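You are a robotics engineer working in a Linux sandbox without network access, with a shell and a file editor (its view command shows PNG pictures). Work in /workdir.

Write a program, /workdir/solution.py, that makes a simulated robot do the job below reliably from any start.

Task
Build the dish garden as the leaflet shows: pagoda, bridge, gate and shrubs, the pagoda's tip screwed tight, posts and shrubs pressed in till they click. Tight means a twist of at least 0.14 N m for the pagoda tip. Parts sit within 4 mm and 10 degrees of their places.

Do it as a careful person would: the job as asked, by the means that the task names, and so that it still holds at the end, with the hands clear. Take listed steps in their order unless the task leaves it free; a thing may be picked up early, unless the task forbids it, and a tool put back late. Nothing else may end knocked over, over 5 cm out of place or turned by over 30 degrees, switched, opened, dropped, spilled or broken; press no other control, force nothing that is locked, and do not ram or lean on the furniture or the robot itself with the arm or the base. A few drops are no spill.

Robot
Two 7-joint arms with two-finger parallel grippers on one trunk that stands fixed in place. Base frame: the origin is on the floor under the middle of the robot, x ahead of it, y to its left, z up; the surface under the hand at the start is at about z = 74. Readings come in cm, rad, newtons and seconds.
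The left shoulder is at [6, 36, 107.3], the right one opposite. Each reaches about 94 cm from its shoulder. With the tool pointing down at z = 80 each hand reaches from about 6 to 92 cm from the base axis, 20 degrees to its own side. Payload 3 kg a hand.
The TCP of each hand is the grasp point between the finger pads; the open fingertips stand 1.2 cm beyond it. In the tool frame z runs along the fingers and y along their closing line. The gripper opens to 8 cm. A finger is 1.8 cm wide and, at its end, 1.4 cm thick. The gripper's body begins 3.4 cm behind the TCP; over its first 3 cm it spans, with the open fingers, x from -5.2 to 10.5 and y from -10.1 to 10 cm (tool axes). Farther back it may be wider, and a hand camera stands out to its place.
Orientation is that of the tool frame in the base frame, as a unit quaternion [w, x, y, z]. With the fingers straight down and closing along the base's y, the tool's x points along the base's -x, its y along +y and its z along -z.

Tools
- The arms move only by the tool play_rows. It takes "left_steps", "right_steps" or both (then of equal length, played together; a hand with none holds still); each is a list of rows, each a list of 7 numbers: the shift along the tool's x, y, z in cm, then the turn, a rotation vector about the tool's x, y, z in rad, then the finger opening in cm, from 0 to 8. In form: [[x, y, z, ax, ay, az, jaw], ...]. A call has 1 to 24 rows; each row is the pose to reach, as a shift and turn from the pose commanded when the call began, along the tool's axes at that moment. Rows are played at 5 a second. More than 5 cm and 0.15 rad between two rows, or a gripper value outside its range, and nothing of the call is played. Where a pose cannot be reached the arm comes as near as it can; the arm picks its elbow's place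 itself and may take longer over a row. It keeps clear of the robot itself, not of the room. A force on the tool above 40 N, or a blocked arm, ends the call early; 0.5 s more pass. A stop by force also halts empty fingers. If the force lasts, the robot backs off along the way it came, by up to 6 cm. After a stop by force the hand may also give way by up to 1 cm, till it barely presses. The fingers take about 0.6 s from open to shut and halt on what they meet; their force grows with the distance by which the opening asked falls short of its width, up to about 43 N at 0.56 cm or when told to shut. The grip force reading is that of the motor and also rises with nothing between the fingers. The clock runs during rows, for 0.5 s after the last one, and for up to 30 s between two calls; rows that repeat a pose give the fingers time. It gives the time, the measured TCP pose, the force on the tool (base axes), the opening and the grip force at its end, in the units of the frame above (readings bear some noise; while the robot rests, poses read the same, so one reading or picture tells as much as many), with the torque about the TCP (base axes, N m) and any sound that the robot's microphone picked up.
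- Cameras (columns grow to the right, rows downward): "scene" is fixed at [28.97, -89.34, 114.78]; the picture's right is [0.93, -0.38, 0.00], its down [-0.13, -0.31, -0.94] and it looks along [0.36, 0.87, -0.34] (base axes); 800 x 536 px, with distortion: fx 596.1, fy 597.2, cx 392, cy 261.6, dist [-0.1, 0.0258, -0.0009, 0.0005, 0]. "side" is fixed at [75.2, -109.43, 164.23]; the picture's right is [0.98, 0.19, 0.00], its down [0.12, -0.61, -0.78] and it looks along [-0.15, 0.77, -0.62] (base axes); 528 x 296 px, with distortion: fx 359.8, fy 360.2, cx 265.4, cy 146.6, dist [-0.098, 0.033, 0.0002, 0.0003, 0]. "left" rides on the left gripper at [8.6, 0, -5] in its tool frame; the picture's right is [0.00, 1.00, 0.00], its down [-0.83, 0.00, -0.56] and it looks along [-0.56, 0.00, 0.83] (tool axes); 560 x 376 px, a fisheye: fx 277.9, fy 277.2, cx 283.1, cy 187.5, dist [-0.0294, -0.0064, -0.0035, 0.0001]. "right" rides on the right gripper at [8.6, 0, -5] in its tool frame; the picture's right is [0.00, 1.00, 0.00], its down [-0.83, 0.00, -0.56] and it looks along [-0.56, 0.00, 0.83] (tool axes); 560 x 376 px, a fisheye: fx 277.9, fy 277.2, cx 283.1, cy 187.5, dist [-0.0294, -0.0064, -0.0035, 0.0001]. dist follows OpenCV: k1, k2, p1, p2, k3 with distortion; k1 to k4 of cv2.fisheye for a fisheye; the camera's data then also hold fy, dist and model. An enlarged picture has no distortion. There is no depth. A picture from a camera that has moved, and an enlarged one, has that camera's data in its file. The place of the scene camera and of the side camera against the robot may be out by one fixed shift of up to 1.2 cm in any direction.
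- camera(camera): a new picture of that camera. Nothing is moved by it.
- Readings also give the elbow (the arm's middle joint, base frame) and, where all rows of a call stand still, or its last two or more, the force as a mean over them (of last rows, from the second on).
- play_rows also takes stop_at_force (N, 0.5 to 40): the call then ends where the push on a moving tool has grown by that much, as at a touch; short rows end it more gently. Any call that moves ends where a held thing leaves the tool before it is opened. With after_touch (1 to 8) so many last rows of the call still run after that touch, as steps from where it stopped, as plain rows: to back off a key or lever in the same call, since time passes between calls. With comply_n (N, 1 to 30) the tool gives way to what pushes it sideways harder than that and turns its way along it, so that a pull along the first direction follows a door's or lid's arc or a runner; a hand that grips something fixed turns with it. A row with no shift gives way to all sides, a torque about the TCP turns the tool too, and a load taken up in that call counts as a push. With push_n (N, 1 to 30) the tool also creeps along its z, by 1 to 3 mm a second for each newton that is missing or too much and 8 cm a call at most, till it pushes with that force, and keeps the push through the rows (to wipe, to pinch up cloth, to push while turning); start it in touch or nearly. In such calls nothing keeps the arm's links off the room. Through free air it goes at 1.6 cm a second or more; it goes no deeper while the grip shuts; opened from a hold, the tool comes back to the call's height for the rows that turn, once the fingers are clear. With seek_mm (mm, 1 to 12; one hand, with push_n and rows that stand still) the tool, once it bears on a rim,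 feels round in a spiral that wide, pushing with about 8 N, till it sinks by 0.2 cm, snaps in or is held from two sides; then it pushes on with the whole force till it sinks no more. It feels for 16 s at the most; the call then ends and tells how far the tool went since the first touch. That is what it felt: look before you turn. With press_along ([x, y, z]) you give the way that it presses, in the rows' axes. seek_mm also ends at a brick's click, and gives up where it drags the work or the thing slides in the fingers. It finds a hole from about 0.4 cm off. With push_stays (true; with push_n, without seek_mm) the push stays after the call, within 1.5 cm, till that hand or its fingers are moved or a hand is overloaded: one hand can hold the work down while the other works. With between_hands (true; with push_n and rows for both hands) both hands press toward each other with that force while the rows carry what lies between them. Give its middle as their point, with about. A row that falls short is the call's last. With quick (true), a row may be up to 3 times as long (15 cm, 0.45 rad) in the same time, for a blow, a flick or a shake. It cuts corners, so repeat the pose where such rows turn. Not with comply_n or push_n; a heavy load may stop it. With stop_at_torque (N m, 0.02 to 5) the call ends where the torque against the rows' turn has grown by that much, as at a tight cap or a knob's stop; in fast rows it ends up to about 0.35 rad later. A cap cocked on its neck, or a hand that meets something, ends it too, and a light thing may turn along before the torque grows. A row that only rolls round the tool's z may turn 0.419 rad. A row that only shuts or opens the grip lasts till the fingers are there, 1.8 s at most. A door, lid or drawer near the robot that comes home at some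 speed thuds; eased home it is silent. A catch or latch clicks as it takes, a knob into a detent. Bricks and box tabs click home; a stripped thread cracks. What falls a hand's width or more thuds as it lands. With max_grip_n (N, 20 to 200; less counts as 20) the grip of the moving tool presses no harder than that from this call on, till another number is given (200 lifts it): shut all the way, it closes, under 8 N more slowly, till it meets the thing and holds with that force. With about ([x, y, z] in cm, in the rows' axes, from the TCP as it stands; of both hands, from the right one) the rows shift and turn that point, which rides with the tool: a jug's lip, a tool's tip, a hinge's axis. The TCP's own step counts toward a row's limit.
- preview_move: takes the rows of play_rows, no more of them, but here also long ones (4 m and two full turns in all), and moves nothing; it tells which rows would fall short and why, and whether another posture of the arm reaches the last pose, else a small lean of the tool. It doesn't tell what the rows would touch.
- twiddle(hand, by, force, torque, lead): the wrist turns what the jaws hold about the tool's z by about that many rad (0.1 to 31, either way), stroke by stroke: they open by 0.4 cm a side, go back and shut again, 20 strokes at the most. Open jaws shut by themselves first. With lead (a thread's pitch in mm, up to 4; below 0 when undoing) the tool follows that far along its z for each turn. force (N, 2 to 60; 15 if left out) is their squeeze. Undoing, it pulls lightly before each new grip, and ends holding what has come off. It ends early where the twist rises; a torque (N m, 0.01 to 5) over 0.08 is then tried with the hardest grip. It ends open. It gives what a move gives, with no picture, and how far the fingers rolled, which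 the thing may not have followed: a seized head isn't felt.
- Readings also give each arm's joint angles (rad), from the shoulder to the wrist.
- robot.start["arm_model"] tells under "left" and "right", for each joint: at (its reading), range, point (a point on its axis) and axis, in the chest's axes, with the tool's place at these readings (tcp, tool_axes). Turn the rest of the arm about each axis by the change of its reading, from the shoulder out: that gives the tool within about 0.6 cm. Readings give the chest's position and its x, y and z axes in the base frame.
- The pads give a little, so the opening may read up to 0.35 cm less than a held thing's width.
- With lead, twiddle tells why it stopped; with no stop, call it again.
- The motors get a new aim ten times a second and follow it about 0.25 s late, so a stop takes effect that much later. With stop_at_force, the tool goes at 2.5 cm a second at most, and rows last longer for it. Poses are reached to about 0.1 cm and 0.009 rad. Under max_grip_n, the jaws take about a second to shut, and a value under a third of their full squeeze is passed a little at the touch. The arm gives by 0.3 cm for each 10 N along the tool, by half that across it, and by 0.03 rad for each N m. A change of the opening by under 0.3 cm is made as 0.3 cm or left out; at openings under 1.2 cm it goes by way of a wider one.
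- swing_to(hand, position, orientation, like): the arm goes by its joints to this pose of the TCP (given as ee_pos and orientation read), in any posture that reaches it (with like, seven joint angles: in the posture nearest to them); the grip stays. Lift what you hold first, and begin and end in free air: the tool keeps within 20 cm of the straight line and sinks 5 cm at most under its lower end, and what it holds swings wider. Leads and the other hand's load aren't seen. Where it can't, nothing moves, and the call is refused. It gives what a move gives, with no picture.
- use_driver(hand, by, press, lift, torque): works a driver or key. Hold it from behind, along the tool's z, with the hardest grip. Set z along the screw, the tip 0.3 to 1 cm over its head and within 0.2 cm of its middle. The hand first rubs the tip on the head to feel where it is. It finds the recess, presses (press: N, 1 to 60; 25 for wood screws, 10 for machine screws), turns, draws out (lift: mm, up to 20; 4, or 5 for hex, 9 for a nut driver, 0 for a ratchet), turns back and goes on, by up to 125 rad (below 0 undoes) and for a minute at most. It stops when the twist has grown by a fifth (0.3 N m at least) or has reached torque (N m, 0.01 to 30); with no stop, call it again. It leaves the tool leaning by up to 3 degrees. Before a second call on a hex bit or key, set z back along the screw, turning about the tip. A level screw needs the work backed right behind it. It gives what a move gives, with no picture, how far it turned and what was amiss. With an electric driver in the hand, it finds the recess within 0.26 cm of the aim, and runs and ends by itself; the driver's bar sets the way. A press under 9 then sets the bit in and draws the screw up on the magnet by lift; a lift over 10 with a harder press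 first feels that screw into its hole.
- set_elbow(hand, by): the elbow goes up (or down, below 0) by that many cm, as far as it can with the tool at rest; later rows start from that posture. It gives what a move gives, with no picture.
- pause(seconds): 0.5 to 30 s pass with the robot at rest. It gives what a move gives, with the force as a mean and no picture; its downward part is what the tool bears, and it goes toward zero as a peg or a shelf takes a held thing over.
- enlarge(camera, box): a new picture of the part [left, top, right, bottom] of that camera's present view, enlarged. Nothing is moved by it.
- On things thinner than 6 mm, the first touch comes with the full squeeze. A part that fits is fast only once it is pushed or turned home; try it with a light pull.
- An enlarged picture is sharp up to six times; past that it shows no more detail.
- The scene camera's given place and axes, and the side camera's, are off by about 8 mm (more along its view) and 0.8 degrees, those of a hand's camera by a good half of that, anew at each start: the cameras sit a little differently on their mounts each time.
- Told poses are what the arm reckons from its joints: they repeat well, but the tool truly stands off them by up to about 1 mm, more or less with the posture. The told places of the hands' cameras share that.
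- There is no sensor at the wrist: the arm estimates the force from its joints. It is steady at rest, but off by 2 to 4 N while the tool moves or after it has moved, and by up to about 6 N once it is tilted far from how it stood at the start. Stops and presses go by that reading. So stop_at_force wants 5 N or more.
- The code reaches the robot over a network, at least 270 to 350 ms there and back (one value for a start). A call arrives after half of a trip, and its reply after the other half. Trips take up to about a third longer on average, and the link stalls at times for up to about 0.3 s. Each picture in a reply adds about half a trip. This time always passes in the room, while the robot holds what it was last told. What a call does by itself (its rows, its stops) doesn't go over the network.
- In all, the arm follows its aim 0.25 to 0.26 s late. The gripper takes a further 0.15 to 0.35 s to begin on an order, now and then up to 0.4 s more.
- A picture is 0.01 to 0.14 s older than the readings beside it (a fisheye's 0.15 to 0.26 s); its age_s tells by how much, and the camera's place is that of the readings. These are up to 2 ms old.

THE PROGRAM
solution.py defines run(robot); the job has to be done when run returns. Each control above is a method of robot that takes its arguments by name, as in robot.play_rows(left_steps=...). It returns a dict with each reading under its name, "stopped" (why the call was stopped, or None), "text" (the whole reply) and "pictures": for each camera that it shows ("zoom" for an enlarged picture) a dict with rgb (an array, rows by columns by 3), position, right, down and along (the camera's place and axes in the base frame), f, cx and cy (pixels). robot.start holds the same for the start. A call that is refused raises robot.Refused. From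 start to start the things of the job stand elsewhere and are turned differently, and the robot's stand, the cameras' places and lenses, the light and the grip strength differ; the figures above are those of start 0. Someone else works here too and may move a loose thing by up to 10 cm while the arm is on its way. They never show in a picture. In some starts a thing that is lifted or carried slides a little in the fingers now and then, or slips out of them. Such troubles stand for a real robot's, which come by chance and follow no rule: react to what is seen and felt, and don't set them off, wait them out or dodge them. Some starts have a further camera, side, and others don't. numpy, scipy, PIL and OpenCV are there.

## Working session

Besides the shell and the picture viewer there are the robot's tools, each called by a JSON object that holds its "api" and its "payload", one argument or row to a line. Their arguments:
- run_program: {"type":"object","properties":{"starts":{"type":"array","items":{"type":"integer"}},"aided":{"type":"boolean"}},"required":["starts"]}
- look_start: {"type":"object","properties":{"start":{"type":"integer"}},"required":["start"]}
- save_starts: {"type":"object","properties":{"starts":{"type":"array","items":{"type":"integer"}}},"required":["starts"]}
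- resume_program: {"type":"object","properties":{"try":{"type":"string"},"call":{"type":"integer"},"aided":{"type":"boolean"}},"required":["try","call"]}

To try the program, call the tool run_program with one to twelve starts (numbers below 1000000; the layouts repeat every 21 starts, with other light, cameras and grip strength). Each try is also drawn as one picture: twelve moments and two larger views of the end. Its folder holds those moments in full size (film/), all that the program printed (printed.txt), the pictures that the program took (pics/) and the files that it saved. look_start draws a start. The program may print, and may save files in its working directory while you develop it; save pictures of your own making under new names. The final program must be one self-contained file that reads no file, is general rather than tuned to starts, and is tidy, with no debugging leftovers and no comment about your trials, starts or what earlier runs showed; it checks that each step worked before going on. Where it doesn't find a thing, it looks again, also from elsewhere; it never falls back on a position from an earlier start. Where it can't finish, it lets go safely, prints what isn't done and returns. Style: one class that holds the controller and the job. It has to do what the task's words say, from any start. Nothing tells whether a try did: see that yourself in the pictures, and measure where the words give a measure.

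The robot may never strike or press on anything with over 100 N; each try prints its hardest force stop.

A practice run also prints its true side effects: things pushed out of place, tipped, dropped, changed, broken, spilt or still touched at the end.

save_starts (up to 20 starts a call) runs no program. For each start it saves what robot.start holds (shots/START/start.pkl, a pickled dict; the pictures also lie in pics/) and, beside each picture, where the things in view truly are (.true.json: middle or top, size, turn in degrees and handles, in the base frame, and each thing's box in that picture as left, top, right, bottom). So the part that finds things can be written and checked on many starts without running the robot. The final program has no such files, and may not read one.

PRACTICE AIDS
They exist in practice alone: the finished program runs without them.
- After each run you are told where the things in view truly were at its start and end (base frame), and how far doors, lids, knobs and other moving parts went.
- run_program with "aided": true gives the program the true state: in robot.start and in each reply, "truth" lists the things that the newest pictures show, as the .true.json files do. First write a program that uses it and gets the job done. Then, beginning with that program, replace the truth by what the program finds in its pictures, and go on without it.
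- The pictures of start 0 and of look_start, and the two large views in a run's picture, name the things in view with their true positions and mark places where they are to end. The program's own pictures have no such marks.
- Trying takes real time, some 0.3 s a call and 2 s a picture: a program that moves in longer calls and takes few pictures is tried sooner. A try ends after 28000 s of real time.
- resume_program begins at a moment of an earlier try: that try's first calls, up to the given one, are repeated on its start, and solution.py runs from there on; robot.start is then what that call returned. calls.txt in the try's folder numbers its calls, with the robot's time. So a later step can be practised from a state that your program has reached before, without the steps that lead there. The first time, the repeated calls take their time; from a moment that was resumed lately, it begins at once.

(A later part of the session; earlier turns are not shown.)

```bash
cd /workdir && cat p5_kinds.py p6_finder.py
```

```text
# ------------------------------------------------------------------------------------ parts

def make_kind(shapes, colours, boxes, turns, holds=(), rests=(), rough=(), step=0.1, squeeze=25):
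    """What is known of a kind of part.

    colours: one for each solid; turns: its symmetry about z;
    rests: the turns in which it can lie, the first being the one in which it is laid down;
    holds: where the jaws can take it, each as a closing axis, a width and a point.
    """
    corners = [np.unique([end for edge in edges for end in edge[:2]], axis=0)
               for edges, solids in [*shapes, *rough] if solids]
    shape, hull = model(shapes, step, rough), np.concatenate(corners)
    paint = list(zip(itertools.cycle(colours.split()), corners))
    colour = max((np.ptp(points, axis=0).prod(), c) for c, points in paint if c != "stone" or not holds)[1]
    return SimpleNamespace(shape=shape, hull=hull, paint=paint, colour=colour, boxes=boxes, turns=turns,
                           round=turns > 4, holds=holds, rests=rests, squeeze=squeeze, proof=0.6 if turns > 4 else 0.72,
                           radius=np.linalg.norm(hull - shape.middle, axis=1).max())


UPRIGHT, ON_SIDE, ON_FLANK, UPSIDE_DOWN = np.eye(4), turn(Y, 90), turn(X, 90), turn(Y, 180)


def storey_kind(width, height):
    return make_kind(storey_shapes(width, 0, height), "red", [box(width, width, 0, height)], 4,
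                     [(Y, width, Z * 1.3), (Y, width, Z * 0.5), (Z, height, Z * height / 2)],
                     [UPRIGHT, ON_SIDE, UPSIDE_DOWN])


def roof_kind(width, ridge, height):
    return make_kind(roof_shapes(width, ridge, height), "dark", [box(width, width, 0, 0.9), box(ridge, ridge, 0, height)],
                     4, [(Y, width, Z * 1.0), (Z, height, Z * height / 2)], [UPRIGHT, ON_SIDE, UPSIDE_DOWN])


def shrub_kind(colour):
    holds = [(turn(X, a)[:3, 1], 3.8, Z * 3.1) for a in (0, 30, -30, 55, -55)] + [(Y, 1.2, Z * 0.2)]
    return make_kind(shrub_shapes(), "brass dark " + colour,
                     [box(0, 0, 3.1, 3.1, margin=1.9), box(0, 0, -0.7, 1.5, margin=0.5)], 24, holds,
                     [ON_SIDE, turn(Y, 101), UPSIDE_DOWN], crown_shapes())


KINDS = {
    "plinth": make_kind(plinth_shapes(), "stone red", [box(4.8, 4.8, 0, 1.4), box(3.6, 3.6, 1.4, 3.4)], 4,
                        [(Y, 3.6, Z * 3.3), (Y, 4.8, Z * 0.7), (Z, 3.4, Z * 1.7)],
                        [UPRIGHT, turn(Y, 106.7), ON_SIDE, UPSIDE_DOWN]),
    "large roof": roof_kind(5.8, 3.6, 2.1),
    "large storey": storey_kind(3.1, 1.8),
    "medium roof": roof_kind(4.7, 2.8, 1.9),
    "small storey": storey_kind(2.3, 1.6),
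    "small roof": roof_kind(3.6, 2.0, 1.7),
    "tip": make_kind(tip_shapes(), "brass", [box(2.0, 2.0, 0, 1.3), box(1.2, 1.2, 1.3, 3.6)], 12,
                     [(Y, 2.1, Z * 1.3), (Y, 2.1, Z * 1.6)], [ON_SIDE, UPRIGHT, turn(Y, 104)]),
    "deck": make_kind(deck_shapes(), "wood", [box(10, 5, 0, 1.5), box(6, 5, 0, 2.4)], 2,
                      [(Y, 5.0, (x, 0, 1.6)) for x in (0, 2, -2)] + [(Z, 2.4, (0, 0, 1.2))],
                      [UPRIGHT, ON_FLANK, UPSIDE_DOWN]),
    "railing": make_kind(railing_shapes(), "red", [box(8.1, 0.5, 1.6, 4.0), box(4.6, 0.5, 0, 1.6)], 2,
                         [(Y, 0.5, (x, 0, 3.2)) for x in (0, 1.8, -1.8)] + [(Z, 4.1, (x, 0, 2.0)) for x in (1.2, -1.2)],
                         [ON_FLANK, UPRIGHT]),
    "red shrub": shrub_kind("crimson"),
    "green shrub": shrub_kind("leaf"),
    "post": make_kind(post_shapes(), "brass dark red brass", [box(1.5, 1.5, 0, 6.63), box(0.6, 0.6, -1.2, 7.73)], 24,
                      [(Y, 1.5, Z * 4.9), (Y, 1.5, Z * 5.8), (Y, 1.5, Z * 1.6)], [ON_SIDE], squeeze=200),
    "lintel": make_kind(lintel_shapes(), "dark", [box(10.4, 2.0, 0, 1.4)], 2,
                        [(axis, width, (x, 0, 0.7)) for axis, width in ((Y, 2.0), (Z, 1.4)) for x in (0, 2.2, -2.2)],
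                        [UPRIGHT, ON_FLANK]),
}
RACK_PLACES = ([("railing", shift(x, -0.65, 2.0)) for x in (5.5, -5.5)]
               + [("post", shift(x, -7.65, 1.95)) for x in (2, -4)])
DISH = make_kind(dish_shapes(), "stone",
                 [box(30, 20, 0, LAWN), box(0.74, 0.74, LAWN, ROD_TOP, *ROD),
                  *(box(0.6, 20, 0, 3.56, x) for x in (-14.6, 14.6)), *(box(30, 0.6, 0, 3.56, y=y) for y in (-9.6, 9.6)),
                  *(box(1.9, 6.15, LAWN, LAWN + 0.65, BRIDGE[0] + x, BRIDGE[1]) for x in (-4.65, 4.65))], 1, step=0.2)
DISH.paint = [("lawn", oblong(28.6, 18.6, LAWN)), ("pond", oblong(4.0, 11.0, LAWN + 0.01, -1.0, -3.7))]
RACK = make_kind(rack_shapes(), "wood", [box(21.05, 20.4, 0, 1.95), *(box(4.6, 1.3, 0, 3.0, x, -0.65) for x in (5.5, -5.5))],
                 1, step=0.4)
RACK.paint += [(colour, carry(T, points)) for name, T in RACK_PLACES for colour, points in KINDS[name].paint
               if colour == "red"]
LEAFLET = make_kind(leaflet_shapes(), "stone", boxes_at(LEAFLET_FACE, [box(42.2, 30.2, -0.3, 0, y=15.1, margin=0.5)])
                    + [box(42.2, 10, 0, 12, y=13), box(300, 10, 0, 80, y=24)], 1, step=0.8)
TILTS = (0, 15, -15, 28, -28, 37, -42, -48, -53)


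def leaflet_steps():
    """Each step: the part, its seat in the dish's frame, and from how far above it is threaded on."""
    stack = (("plinth", 3.3), ("large roof", 6.7), ("large storey", 8.8), ("medium roof", 10.6),
             ("small storey", 12.5), ("small roof", 14.1), ("tip", 16.0))
    steps = [(name, shift(*ROD, z), ROD_TOP - z) for name, z in stack]
    steps.append(("deck", shift(*BRIDGE, LAWN), 0.65))
    steps += [("railing", shift(BRIDGE[0], BRIDGE[1] + y, LAWN + 0.9), 1.5) for y in (1.7, -1.7)]
    steps += [(name, shift(*spot, LAWN - 0.05), 1.2)
              for name, spot in zip(("red shrub", "green shrub", "green shrub"), SHRUB_SOCKETS)]
    steps += [("post", shift(*spot, LAWN - 0.05), 1.2) for spot in POST_SOCKETS]
    steps.append(("lintel", flat(*np.mean(POST_SOCKETS, 0), LAWN + 6.58, 90), 1.1))
    return [SimpleNamespace(name=name, seat=seat, entry=entry, thing=None, done=False,
                            clicks=name.endswith(("shrub", "post"))) for name, seat, entry in steps]


def alike(kind, T):
    """The poses that look the same as T."""
    return [T @ turn(Z, a) for a in range(0, 360, 360 // kind.turns)]


def nearest_alike(kind, T, near):
    """The pose that looks the same as T and is turned most like near."""
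    if kind.round:
        return pose(T[:3, 3]) @ swing(near[:3, 2], T[:3, 2]) @ pose(-near[:3, 3]) @ near
    return min(alike(kind, T), key=lambda A: twist(A, near))


def unrolled(kind, T):
    """For a round part that is not upright, the like pose whose y axis is level."""
    if not kind.round or abs(T[2, 2]) > 0.95:
        return T
    return flat(*T[:3, 3], np.degrees(np.arctan2(T[1, 2], T[0, 2]))) @ turn(Y, angle(Z, T[:3, 2]))


def lowest(kind, T):
    return carry(T, kind.hull)[:, 2].min()


def centre(kind, T):
    return carry(T, kind.shape.middle)


def resting(kind, rest):
    """The part as it lies in the given way, with its middle over the origin."""
    return pose(-np.r_[centre(kind, rest)[:2], lowest(kind, rest)]) @ rest


def fingertip_drop(P, width):
    """How far the open fingertips reach below the TCP."""
    return np.abs(P[2, :3]) @ (0.9, width / 2 + 2.1, 0) - 1.2 * min(P[2, 2], 0)


def grips_of(kind, T, floor):
    """The ways in which the jaws can close on a part that lies at T, as tool poses in the part's frame."""
    upright = abs(T[2, 2]) > 0.95
    spins = [turn(Z, a) for a in range(0, 180, 360 // kind.turns)] if upright or not kind.round else [UPRIGHT]
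    grips = []
    for (index, (axis, width, point)), spin in itertools.product(enumerate(kind.holds), spins):
        closing = (T @ spin)[:3, :3] @ axis
        if abs(closing[2]) > 0.45 or (axis[2] == 1 and spin is not spins[0]):
            continue
        for side, tilt in itertools.product((-1, 1), TILTS):
            P = pose(carry(T @ spin, point))
            across = unit(np.cross(side * closing, -Z))
            P[:3, :3] = np.c_[across, side * closing, np.cross(across, side * closing)] @ turn(Y, -tilt)[:3, :3]
            P[2, 3] = max(P[2, 3], floor + 0.1 + fingertip_drop(P, width))
            grips.append(SimpleNamespace(pose=inv(T) @ P, width=width, cost=0.005 * abs(tilt) + 0.15 * min(index, 2)))
    room = [clearance([g.pose], finger_boxes(g.width + 0.5), kind.boxes, 0.2)[0] for g in grips]
    palm = clearance([g.pose for g in grips], body_boxes(), kind.boxes, 0.3) if grips else []
    return [g for g, a, b in zip(grips, room, palm) if a > 0 and b > 0.1]


def set_down_poses(kind, grip):
    """The tool poses that lay a held part down at the origin; it may lean a little and tip into place."""
    poses = []
    for R in alike(kind, resting(kind, kind.rests[0])):
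        P = R @ grip.pose
        tilt = np.degrees(np.arctan2(-P[2, 0], -P[2, 2]))
        if abs(P[2, 1]) < 0.14 and -78 < tilt < 62 and all(angle(P[:3, 2], other[:3, 2]) > 1 for other in poses):
            P = P @ turn(Y, np.clip(tilt - np.clip(tilt, -45, 32), -25, 25))
            depth = min(lowest(kind, P @ inv(grip.pose)), P[2, 3] - fingertip_drop(P, grip.width) - 0.1)
            poses.append(moved(P, -Z * depth))
    return poses[:2]


# ---------------------------------------------------------------------------------- finding

def rays(view, uv):
    """The directions in which pixels look."""
    flat_uv = (np.asarray(uv, float) - (view.cx, view.cy)) / (view.fx, view.fy)
    seen = np.linalg.norm(flat_uv, axis=-1, keepdims=True) + 1e-9
    true = seen
    if view.lens != "pinhole":
        terms = [*view.dist[::-1], 1] if view.lens == "fisheye" else [view.dist[1], view.dist[0], 1]
        for _ in range(6):
            true = np.minimum(seen / np.polyval(terms, true ** 2), 1.3)
    slope = np.tan(true) if view.lens == "fisheye" else true
    return unit(np.concatenate([flat_uv * slope / seen, np.ones_like(seen)], -1)) @ view.T[:3, :3].T


def on_level(view, uv, z):
    """Where the rays of pixels meet the level z."""
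    direction, eye = rays(view, uv), view.T[:3, 3]
    return eye + direction * (z - eye[2]) / np.minimum(direction[..., 2:], -0.05)


def colour_map(view, shrink):
    """The view at a coarser pitch: a mask for each colour, and which pixels nothing known hides."""
    image = cv2.resize(view.smooth, None, fx=1 / shrink, fy=1 / shrink, interpolation=cv2.INTER_AREA)
    logs = np.log((image + 4) / (view.white + 4))
    red, blue, light = logs[..., 0] - logs[..., 1], logs[..., 2] - logs[..., 1], logs.mean(2)
    neutral = np.maximum(np.abs(red), np.abs(blue)) < 0.1
    shade = light - ndimage.maximum_filter(np.where(neutral, light, -1).clip(-0.35, 0.1), image.shape[0] // 4)
    crimson = (red > 0.8) & (blue > 0.01)
    masks = {"red": (red > 0.47) & ~crimson, "crimson": crimson,
             "leaf": (red < -0.25) & (blue < -0.72), "pond": (red < -0.45) & (blue > 0.15),
             "lawn": (red < -0.17) & (blue < -0.25), "brass": (np.abs(red - 0.19) < 0.3) & (blue < -0.56),
             "wood": (np.abs(red - 0.3) < 0.17) & (np.abs(blue + 0.41) < 0.16),
             "dark": (np.abs(red - 0.14) < 0.21) & (np.abs(blue + 0.09) < 0.17)
             & (shade < np.where(np.minimum(red, -blue) > 0.07, -0.25, -0.42))}
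    pixels = (np.stack(np.meshgrid(*map(np.arange, image.shape[1::-1])), -1) + 0.5) * shrink - 0.5
    ground = on_level(view, pixels, TABLE)
    free = ~hidden(view.T[:3, 3], ground.reshape(-1, 3), view.screens, -0.15).reshape(ground.shape[:2])
    return SimpleNamespace(masks=masks, free=free, shrink=shrink, pixels=pixels, ground=ground)


def blobs(view, colour, smallest, largest, within):
    """The middle pixels of the patches of a colour whose area on the table (cm²) is in the given range."""
    chart = view.chart
    mask = chart.masks[colour] & chart.free & within
    area = np.abs(np.cross(*np.gradient(chart.ground, axis=(0, 1)))[..., 2])
    labels, count = ndimage.label(ndimage.binary_closing(mask) | mask)
    sizes = ndimage.sum(area, labels, np.arange(count) + 1)
    return [np.average(chart.pixels[labels == k + 1], 0, area[labels == k + 1])
            for k in np.argsort(-sizes) if smallest < sizes[k] < largest]


def match(view, paint, middle, guesses, radius):
    """Slide each guessed pose over the picture by up to radius (cm) till its colours fit best.

    Returns (score, pose) for each, best first. A score of 1 says that every patch is filled with its
    colour and that the colour ends at the patch's border.
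    """
    size = max(np.ptp(np.concatenate([points for _, points in paint]), axis=0))
    scale = view.fx / np.linalg.norm(carry(guesses[0], middle) - view.T[:3, 3])
    chart = colour_map(view, max(1.0, scale * max(size / 60, 0.1)))
    scale /= chart.shrink
    band, slide = 2 * int(max(0.35, size / 20) * scale) + 1, int(radius * scale)
    margin = int((size + 2) * scale) + slide
    colours = {colour for colour, _ in paint if colour in chart.masks}
    maps = {c: np.pad(np.where(chart.free, chart.masks[c], 0.3).astype(np.float32), margin, constant_values=0.3)
            for c in colours}
    results = []
    for T in guesses:
        pieces = sorted(((c, carry(T, points)) for c, points in paint),
                        key=lambda piece: -np.linalg.norm(piece[1].mean(0) - view.T[:3, 3]) if len(paint) > 2 else 0)
        outlines = [(project(view, points) + 0.5) / chart.shrink - 0.5 + margin for _, points in pieces]
        low = np.floor(np.concatenate(outlines).min(0)).astype(int) - band
        high = np.ceil(np.concatenate(outlines).max(0)).astype(int) + band
        if (low < slide).any() or (high + slide > np.array(chart.free.shape[::-1]) + 2 * margin).any():
            continue
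        canvas = np.zeros((high - low)[::-1], np.uint8)
        for (colour, _), points in zip(pieces, outlines):
            cv2.fillConvexPoly(canvas, cv2.convexHull(np.round((points - low) * 16).astype(np.int32)),
                               1 + sorted(colours).index(colour) if colour in colours else 99, shift=4)
        scores, total = np.zeros((2 * slide + 1,) * 2, np.float32), 1e-6
        for index, colour in enumerate(sorted(colours)):
            inside = canvas == index + 1
            around = cv2.dilate(inside.astype(np.uint8), np.ones((band, band), np.uint8)).astype(bool) & ~inside
            if inside.any():
                stencil = (inside / inside.sum() - around / around.sum()).astype(np.float32)
                window = maps[colour][low[1] - slide:high[1] + slide, low[0] - slide:high[0] + slide]
                scores += np.sqrt(inside.sum()) * cv2.matchTemplate(window, stencil, cv2.TM_CCORR)
                total += np.sqrt(inside.sum())
        _, score, _, best = cv2.minMaxLoc(scores)
        point = carry(T, middle)
        found = on_level(view, project(view, point)[0] + (np.array(best) - slide) * chart.shrink, point[2])
        results.append((score / total, moved(T, found - point)))
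    return sorted(results, key=lambda result: -result[0])


def likeness(view, kind, T):
    """How well the colours in the view agree with a part at T, from 0 to 1."""
    return max([0.0] + [score for score, _ in match(view, kind.paint, kind.shape.middle, [T], 0)])


def poses_at(view, uv, kind, rest, floor):
    """The poses in which a part could lie on the floor in the given way, its middle seen at the pixel uv."""
    R = resting(kind, rest)
    span = 360 // kind.turns if abs(rest[2, 2]) > 0.95 else 360
    x, y, _ = on_level(view, uv, floor + centre(kind, R)[2])
    return [flat(x, y, floor, yaw) @ R for yaw in np.arange(0, span, 15 if kind.radius < 3.5 else 9)]


def refine(view, kind, T):
    """Measure a resting part that lies near T: (merit, pose)."""
    middle = centre(kind, T)
    turned = [pose(middle) @ turn(Z, a) @ pose(-middle) @ T for a in range(-18, 19, 6)]
    best = (0.0, T)
    for attempt in range(2):
        for guess in search(view, kind.shape, turned, 1.3, 2) if attempt else [T]:
            found, share = fit([view], kind.shape, guess, (0.5, 0.5, 0.02, 0.3, 0.3, 8), 0.3)
            best = max(best, (min(1.0, 1.25 * likeness(view, kind, found)) * share, found), key=lambda b: b[0])
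        if best[0] > 0.85:
            break
    return best


def identify(view, uv, kind, floors, fallen=False):
    """The best reading of the view as a part of this kind near the pixel uv: (merit, pose)."""
    best = (0.0, None)
    for floor, rest in itertools.product(floors, kind.rests):
        if fallen or rest is not UPSIDE_DOWN:
            ranked = match(view, kind.paint, kind.shape.middle, poses_at(view, uv, kind, rest, floor),
                           1.0 + kind.radius / 3)
            tried = []
            for score, T in ranked:
                if score < max(0.35, ranked[0][0] - 0.12, best[0] - 0.25) or len(tried) == 2:
                    break
                if all(twist(nearest_alike(kind, T, other), other) > 25 for other in tried):
                    tried.append(T)
                    merit, T = refine(view, kind, T)
                    best = max(best, (merit - 0.04 * (rest is not kind.rests[0]), T), key=lambda b: b[0])
    return best


def screens_in(view, boxes):
    """The solids of those boxes that may show in the view."""
    field = np.degrees(np.arctan(np.hypot(*view.rgb.shape[:2]) / 2 / view.fx)) if view.lens == "pinhole" else 90
    solids = []
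    for B, half, margin in boxes:
        toward, size = B[:3, 3] - view.T[:3, 3], np.linalg.norm(half + margin)
        if angle(toward, view.T[:3, 2]) < field + np.degrees(np.arcsin(min(1, size / np.linalg.norm(toward)))):
            solids.append(box_solid(B, half, margin))
    return solids


def table_colour(view):
    points = np.array([(x, y, TABLE) for x in range(40, 58, 2) for y in range(-44, 45, 3)])
    return np.median(sample(view.smooth, project(view, points[in_sight(view, points)])), 0)


def on_table(points, wall):
    return (np.abs(points[..., 0] - 65) < 41) & (points[..., 1] > -64) & (points[..., 1] < wall)


def find_board(views, kind, colour, level, wall):
    """The pose of the dish or the rack in wide views, or None."""
    best = (0.35, None)
    for view in views:
        for uv in blobs(view, colour, 150, 1200, on_table(view.chart.ground, wall)):
            x, y, _ = on_level(view, uv, TABLE + level)
            guesses = [flat(x, y, TABLE, yaw) for yaw in range(0, 360, 6)]
            for score, T in match(view, kind.paint, Z * level, guesses, 5)[:1]:
                T, share = fit([view], kind.shape, T, (1, 1, 0.05, 0.1, 0.1, 4), 0.8)
                best = max(best, (score * share, T), key=lambda b: b[0])
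    return best[1]


def find_leaflet(views, dish):
    """The pose of the leaflet, which stands behind the dish, or None."""
    guesses = [flat(dish[0, 3] + x, dish[1, 3] + y, TABLE, yaw)
               for x in (12, 17, 22, 27) for y in range(-12, 13, 6) for yaw in range(-99, -80, 3)]
    fits = [fit(views, LEAFLET.shape, T, (2, 2, 0.05, 0.1, 0.1, 4), 1.2)
            for view in views for T in search(view, LEAFLET.shape, guesses, 3, 2)]
    return max(fits + [(None, 0.6)], key=lambda found: found[1])[0]


def find_wall(views):
    """Where the bare table ends on the left."""
    ys = np.arange(45, 76, 0.5)
    grid = np.array([[(x, y, TABLE) for x in range(40, 96, 2)] for y in ys])
    wood = seen = 0
    for view in views:
        visible = in_sight(view, grid.reshape(-1, 3), 12).reshape(grid.shape[:2])
        colour = np.log((sample(view.smooth, project(view, grid.reshape(-1, 3))) + 4) / (view.white + 4))
        wood = wood + (visible & (colour[:, 0] - colour[:, 2] > 0.3).reshape(visible.shape)).sum(1)
        seen = seen + visible.sum(1)
    return ys[np.argmax(np.append(wood[:-1] > 0.6 * seen[:-1], True))]
```

```bash
cd /workdir && sed -n 1,330p p7_job.py
```

```text
# -------------------------------------------------------------------------------------- job

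class Setback(Exception):
    """Something did not go as planned; the job looks again and plans anew."""


class Gardener:
    """The controller of both hands, and the job."""

    def __init__(self, robot):
        self.robot, start = robot, robot.start
        chest = frame(start["chest position"], start["chest axes"])
        self.hands = [SimpleNamespace(name=name, side=side, arm=make_arm(start["arm_model"][name], chest), load=None,
                                      jaw=start[name + "_gripper_width"]) for name, side in zip(HANDS, (1, -1))]
        self.scene = SimpleNamespace(name="scene", T=np.eye(4))
        self.clicked = False
        self.read(start)
        for camera in (*self.hands, self.scene):
            camera.lens = make_view(start["pictures"][camera.name])
            camera.mount, camera.eye, camera.white = inv(camera.T) @ camera.lens.told, np.eye(4), None
        self.dish = self.rack = self.leaflet = None
        self.wall = 55.0
        self.steps = leaflet_steps()
        self.things = [SimpleNamespace(name=step.name, kind=KINDS[step.name], T=None, fell=False, sure=0.0)
                       for step in self.steps]

    # ---------------------------------------------------------------------------- controls

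    def read(self, reply):
        self.reply = reply
        self.clicked |= "snap" in str(reply.get("heard"))
        for hand in self.hands:
            w, *xyz = reply[hand.name + "_orientation"]
            hand.T = pose(reply[hand.name + "_ee_pos"], Rotation.from_quat([*xyz, w]).as_rotvec())
            hand.joints = np.array(reply[hand.name + "_joint angles"])
            hand.width = reply[hand.name + "_gripper_width"]
        for hand in self.hands:
            if hand.load:
                hand.load.T = hand.T @ hand.grasp
                if hand.width < 0.25:
                    thing, hand.load = hand.load, None
                    thing.fell = True
                    self.lose(thing, "slipped out of the fingers")

    def lose(self, thing, why):
        thing.T = None
        raise Setback(f"the {thing.name} {why}")

    def call(self, control, **arguments):
        try:
            return getattr(self.robot, control)(**arguments)
        except self.robot.Refused as refusal:
            raise Setback(f"{control} was refused: {refusal}") from None

    def play(self, hand, poses, jaw=None, **options):
        """Move through the poses. Returns whether the last one was reached."""
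        hand.jaw = hand.jaw if jaw is None else jaw
        for chunk in (poses[i:i + 24] for i in range(0, len(poses), 24)):
            steps = [inv(hand.T) @ T for T in chunk]
            rows = [[*T[:3, 3].tolist(), *rotvec_of(T).tolist(), float(hand.jaw)] for T in steps]
            self.read(self.call("play_rows", **{hand.name + "_steps": rows}, **options))
            if self.reply["stopped"] or gap(hand.T, chunk[-1]) > 0.8 or twist(hand.T, chunk[-1]) > 1.1:
                return False
        return True

    def go(self, hand, T, step=3.5, jaw=None, **options):
        return self.play(hand, line(hand.T, T, step) + [T], jaw, **options)

    def rise(self, hand, by):
        return self.go(hand, moved(hand.T, Z * by), 1.5)

    def settle(self, hand, T):
        for _ in range(4):
            self.play(hand, line(hand.T, T, 1.0) + [T, T])
            if gap(hand.T, T) < 0.035:
                break

    def set_jaw(self, hand, jaw, **options):
        self.play(hand, [hand.T] * 2, jaw, **options)

    def other(self, hand):
        return self.hands[hand is self.hands[0]]

    # ----------------------------------------------------------------------------- the room

    def fixtures(self):
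        pairs = ((DISH, self.dish), (RACK, self.rack), (LEAFLET, self.leaflet))
        return [(kind, T) for kind, T in pairs if T is not None]

    def thing_boxes(self, *skip):
        return [b for thing in self.things if thing.T is not None and all(thing is not s for s in skip)
                for b in boxes_at(thing.T, thing.kind.boxes)]

    def obstacles(self, *skip):
        room = [box(300, 300, TABLE - 20, TABLE), box(300, 10, TABLE, 170, y=self.wall + 5)]
        return room + [b for kind, T in self.fixtures() for b in boxes_at(T, kind.boxes)] + self.thing_boxes(*skip)

    def arm_boxes(self, hand, T=None):
        """The hand and the forearm as they stand, or as they would at T."""
        joints = [hand.joints] if T is None else natural(hand.arm, [T])[0]
        return (boxes_at(hand.T if T is None else T, body_boxes() + finger_boxes(hand.width))
                + boxes_at(forearm_poses(hand.arm, np.array(joints))[0], FOREARM))

    def floors(self, point):
        """The levels on which a part near this point may lie."""
        levels = [TABLE]
        for T, half, level in ((self.dish, (15, 10), LAWN), (self.rack, (10.5, 10.2), 1.95)):
            outside = 9.0 if T is None else (np.abs(carry(inv(T), point)[:2]) - half).max()
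            levels = [TABLE + level] if outside < -3 else levels + [TABLE + level] * int(outside < 2)
        return levels

    def loose(self, name=None):
        return [thing for thing in self.things
                if name in (None, thing.name) and all(step.thing is not thing for step in self.steps)]

    def base(self, step):
        """What the step's part is fitted into: the thing if it is one, its kind and pose, and the part's goal."""
        if step.name != "railing":
            return None, DISH, self.dish, self.dish @ step.seat
        deck = next(s for s in self.steps if s.name == "deck")
        return deck.thing, deck.thing.kind, deck.thing.T, deck.thing.T @ inv(deck.seat) @ step.seat

    def goal(self, step):
        return self.base(step)[3]

    # ------------------------------------------------------------------------------- moving

    def rate(self, hand, poses, widths, skip, rise):
        """A cost for going down to each tool pose from rise above it; inf where that can't be done."""
        poses, obstacles = np.array(poses), self.obstacles(skip)
        widths = np.broadcast_to(widths, len(poses))
        keys = np.round(np.c_[poses.reshape(-1, 16), widths] * 40).astype(int)
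        _, first, back = np.unique(keys, axis=0, return_index=True, return_inverse=True)
        poses, widths = poses[first], widths[first]
        cost = np.where(poses[:, 2, 2] < 0.1, 0.0, np.inf)
        for lift, width in itertools.product((0, rise / 2, rise), np.unique(widths)):
            index = np.flatnonzero(np.isfinite(cost) & (widths == width))
            if len(index):
                lifted = shift(z=lift) @ poses[index]
                room = np.minimum(clearance(lifted, body_boxes(), obstacles, 1.5) / 1.5,
                                  3 * clearance(lifted, finger_boxes(width + 0.7), obstacles, 0.5))
                cost[index] = np.maximum(cost[index], np.where(room > 0.1, 1 - room, np.inf))
        for lift in (0, rise):
            index = np.flatnonzero(np.isfinite(cost))
            if len(index):
                joints, posture = natural(hand.arm, shift(z=lift) @ poses[index])
                room = clearance(forearm_poses(hand.arm, joints), FOREARM, obstacles)
                cost[index] += np.where(room > 0, posture / 2 + np.maximum(0, 1.5 - room) / 3, np.inf)
        return (cost + 0.015 * np.maximum(0, -hand.side * poses[:, 1, 3]))[back.ravel()]

    def find_path(self, hand, start, joints, target, then):
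        """The lowest clear way to the target from which the arm can go on through then: (path, joints)."""
        other = self.arm_boxes(self.other(hand))
        obstacles = self.obstacles(hand.load) + [(B, half, margin + 1.5) for B, half, margin in other]
        boxes = body_boxes() + finger_boxes(hand.width if hand.load else max(hand.jaw, hand.width))
        boxes += boxes_at(hand.grasp, hand.load.kind.boxes) if hand.load else []
        limit = natural(hand.arm, [[target, *then][-1]])[1][0] + 0.7
        ends = clearance([start, target], boxes, obstacles)
        low, top = sorted((start[2, 3], target[2, 3]))
        for z in [low, top] + [top + h for h in (3, 6, 10, 15, 21, 28) if top + h < 116]:
            A, B = (moved(T, Z * max(0, z - T[2, 3])) for T in (start, target))
            for ease in (1, 0.5, 0.25):
                legs = line(start, A, 3), route(hand.arm, A, B, ease), line(B, target, 3)
                path = [T for leg in legs for T in leg]
                dense = [blend(a, b, s) for a, b in zip([start] + path, path) for s in (1 / 3, 2 / 3, 1)]
                aside = np.array([[np.linalg.norm((T - E)[:2, 3]) + twist(T, E) / 10 for E in (start, target)]
                                  for T in dense])
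                if (clearance(dense, boxes, obstacles) < (ends - 0.15 + 0.3 * aside).min(1).clip(max=1.5)).any():
                    continue
                postures, cost = follow(hand.arm, joints, path + list(then))
                if (np.isfinite(cost).all() and cost[-1] < limit
                        and clearance(forearm_poses(hand.arm, postures), FOREARM, obstacles).min() > 0):
                    return path, postures[len(path) - 1]
        return None, None

    def travel(self, hand, target, then=(), jaw=None):
        if gap(hand.T, target) < 0.5 and twist(hand.T, target) < 1 and jaw in (None, hand.jaw):
            return
        hand.jaw = hand.jaw if jaw is None else jaw
        path = self.find_path(hand, hand.T, hand.joints, target, then)[0]
        for x, y, z in ((52, 24, 104), (44, 34, 110), (62, 30, 108)):
            if path is None:
                hub = tool_at((x, hand.side * y, z))
                first, joints = self.find_path(hand, hand.T, hand.joints, hub, ())
                second = first and self.find_path(hand, hub, joints, target, then)[0]
                path = second and first + second
        if path is None:
            self.unwind(hand)
            path = self.find_path(hand, hand.T, hand.joints, target, then)[0]
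        if path is None or not self.play(hand, path + [target]):
            raise Setback(f"the {hand.name} hand did not get to its place")

    def unwind(self, hand):
        """Bring the arm back into its usual posture, high over its own side of the table."""
        self.rise(hand, max(0.1, 104 - hand.T[2, 3]))
        hub = tool_at((50, hand.side * 28, 108))
        *xyz, w = Rotation.from_matrix(hub[:3, :3]).as_quat().tolist()
        self.read(self.call("swing_to", hand=hand.name, position=hub[:3, 3].tolist(), orientation=[w, *xyz],
                            like=natural(hand.arm, [hub])[0][0].tolist()))

    def park(self, hand, work=()):
        """Take the hand out of the way of the other's work poses, with its camera on the dish."""
        busy = [b for T in work for b in self.arm_boxes(self.other(hand), T)]
        for x, y, z in ((42, 36, 102), (38, 40, 116), (22, 42, 116)):
            toward = self.dish[:2, 3] - (x, hand.side * y)
            T = tool_at((x, hand.side * y, z), np.degrees(np.arctan2(toward[1], toward[0])), 25 if z < 110 else 15)
            if not busy or clearance([np.eye(4)], self.arm_boxes(hand, T), busy, 7)[0] > 6:
                break
        self.travel(hand, T, jaw=None if hand.load else 0.0)

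    def watch(self, hand, point, spin, tilt, distance):
        """Point the hand's camera at a point, if the arm can. Returns whether it did."""
        T = tool_at((0, 0, 0), spin, tilt)
        T = moved(T, point - carry(T @ hand.mount, Z * distance))
        if not np.isfinite(self.rate(hand, [T], 0.0, None, 2)[0]):
            return False
        self.park(self.other(hand), [T])
        self.travel(hand, T, jaw=0.0)
        return True

    # ------------------------------------------------------------------------------ looking

    def view_of(self, camera, picture, skip):
        """A picture with the solids that hide parts of it: the hands and all known things but skip."""
        boxes = self.thing_boxes(*skip)
        for hand in self.hands:
            fingers = finger_boxes(hand.width + 0.2)
            boxes += boxes_at(hand.T, fingers + body_boxes()[:1]) if hand is camera else self.arm_boxes(hand)
        view = make_view(picture, camera.eye, (), camera.white, camera.name)
        view.screens = screens_in(view, boxes)
        return view

    def photo(self, camera, *skip):
        return self.view_of(camera, self.call("camera", camera=camera.name)["pictures"][camera.name], skip)

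    def zoom(self, camera, point, radius, *skip):
        """An enlarged view of what lies within radius of the point."""
        lens = camera.lens
        lens.T = camera.T @ camera.mount @ camera.eye
        size = np.array(lens.rgb.shape[1::-1])
        half = np.clip(lens.fx * radius / np.linalg.norm(point - lens.T[:3, 3]), size[0] / 12, size[1] / 2 - 2)
        middle = np.clip(project(lens, point)[0], half + 1, size - half - 1)
        reply = self.call("enlarge", camera=camera.name, box=[int(v) for v in (*(middle - half), *(middle + half))])
        return self.view_of(camera, reply["pictures"]["zoom"], skip)

    def lookouts(self):
        """Poses from which the hand cameras see the table; the first four see all of it."""
        spots = ((56, 18, 108, 0, -10), (68, 38, 106, 0, 0), (44, 36, 104, 0, -20), (76, 22, 108, 50, -15),
                 (62, 34, 104, -70, 0), (78, 42, 104, -35, 0))
        return [(hand, tool_at((x, hand.side * y, z), hand.side * spin, tilt))
                for x, y, z, spin, tilt in spots for hand in self.hands]

    def look_out(self, hand, T):
        other = self.other(hand)
        if clearance([np.eye(4)], self.arm_boxes(hand, T), self.arm_boxes(other), 7)[0] < 5:
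            self.travel(other, tool_at((44, other.side * 36, 110)))
        self.travel(hand, T, jaw=None if hand.load else 0.0)
        view = self.photo(hand, *self.doubtful())
        if hand.white is None:
            view.white = hand.white = table_colour(view)
        view.chart = colour_map(view, 1)
        return view

    def find_fixtures(self, views):
        self.wall = find_wall(views)
        self.rack = find_board(views, RACK, "wood", 1.95, self.wall - 1)
        self.leaflet = find_leaflet(views, self.dish)

    def survey(self):
        """Find the dish, the rack, the leaflet and the wall, and calibrate the cameras on the dish."""
        views = []
        for count, (hand, T) in enumerate(self.lookouts(), 1):
            views.append(self.look_out(hand, T))
            self.dish = find_board(views, DISH, "lawn", LAWN, self.wall) if count >= 4 else None
            if self.dish is not None:
                self.find_fixtures(views)
                if self.rack is not None and self.leaflet is not None:
                    break
        if self.dish is None:
            raise Setback("the dish is nowhere to be seen")
        self.calibrate_cameras()
        for view in views:
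            view.T = view.told @ self.hands[HANDS.index(view.name)].eye
            view.chart = colour_map(view, 1)
        self.find_fixtures(views)

    def calibrate_cameras(self):
        middle, views = carry(self.dish, Z * LAWN), []
        for hand in self.hands:
            for spin, tilt, distance in ((0, -20, 31), (50, -20, 32), (-85, -10, 33), (-30, 15, 44)):
                if any(self.watch(hand, middle, hand.side * spin, tilt, distance + more) for more in (0, 4, 8)):
                    views.append(self.zoom(hand, middle, 17))
        dish, eyes, share = calibrate(views, DISH.shape, self.dish)
        if share < 0.6:
            raise Setback("the dish does not show clearly")
        self.dish = dish
        for hand, eye in zip(self.hands, eyes):
            hand.eye = eye
            self.park(hand)
        view = self.zoom(self.scene, middle + Z * 4, 20)
        guesses = [moved(dish, Z * z) for z in (0, 0.7, -0.7)]
        seen = max((fit([view], DISH.shape, T, (1, 1, 1, 0.8, 0.8, 0.8), 0.5)
                    for T in search(view, DISH.shape, guesses, 4) + [dish]), key=lambda found: found[1])[0]
        self.scene.eye = inv(view.told) @ dish @ inv(seen) @ view.T

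    def confirm(self, hand, thing):
        """Measure a resting part anew with one camera. Returns whether it is still about there."""
        kind = thing.kind
        view = self.zoom(hand, centre(kind, thing.T), kind.radius + 1.2, thing)
        thing.sure, T = refine(view, kind, thing.T)
        thing.T = unrolled(kind, T) if thing.sure > kind.proof - 0.2 else None
        return thing.T is not None

    def find_parts(self):
        """Look round till every part is found; a doubtful find may give way to a better one."""
        for count, (hand, T) in enumerate(self.lookouts()):
            if all(thing.T is not None and count >= 4 for thing in self.doubtful()):
                return
            view = self.look_out(hand, T)
            view.screens += screens_in(view, boxes_at(self.leaflet, LEAFLET.boxes)) if self.leaflet is not None else []
            view.chart = colour_map(view, 1)
            ground, eye = view.chart.ground, view.T[:3, 3]
            near = on_table(ground, self.wall + 1) & (np.linalg.norm(ground - eye, axis=2) < 1.45 * (eye[2] - TABLE))
            for colour in ("crimson", "leaf", "red", "wood", "dark", "brass"):
                for uv in blobs(view, colour, 2.0, 110, near):
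                    self.examine(hand, view, uv, colour)

    def doubtful(self):
        return [thing for thing in self.loose() if thing.T is None or thing.sure <= thing.kind.proof]
```

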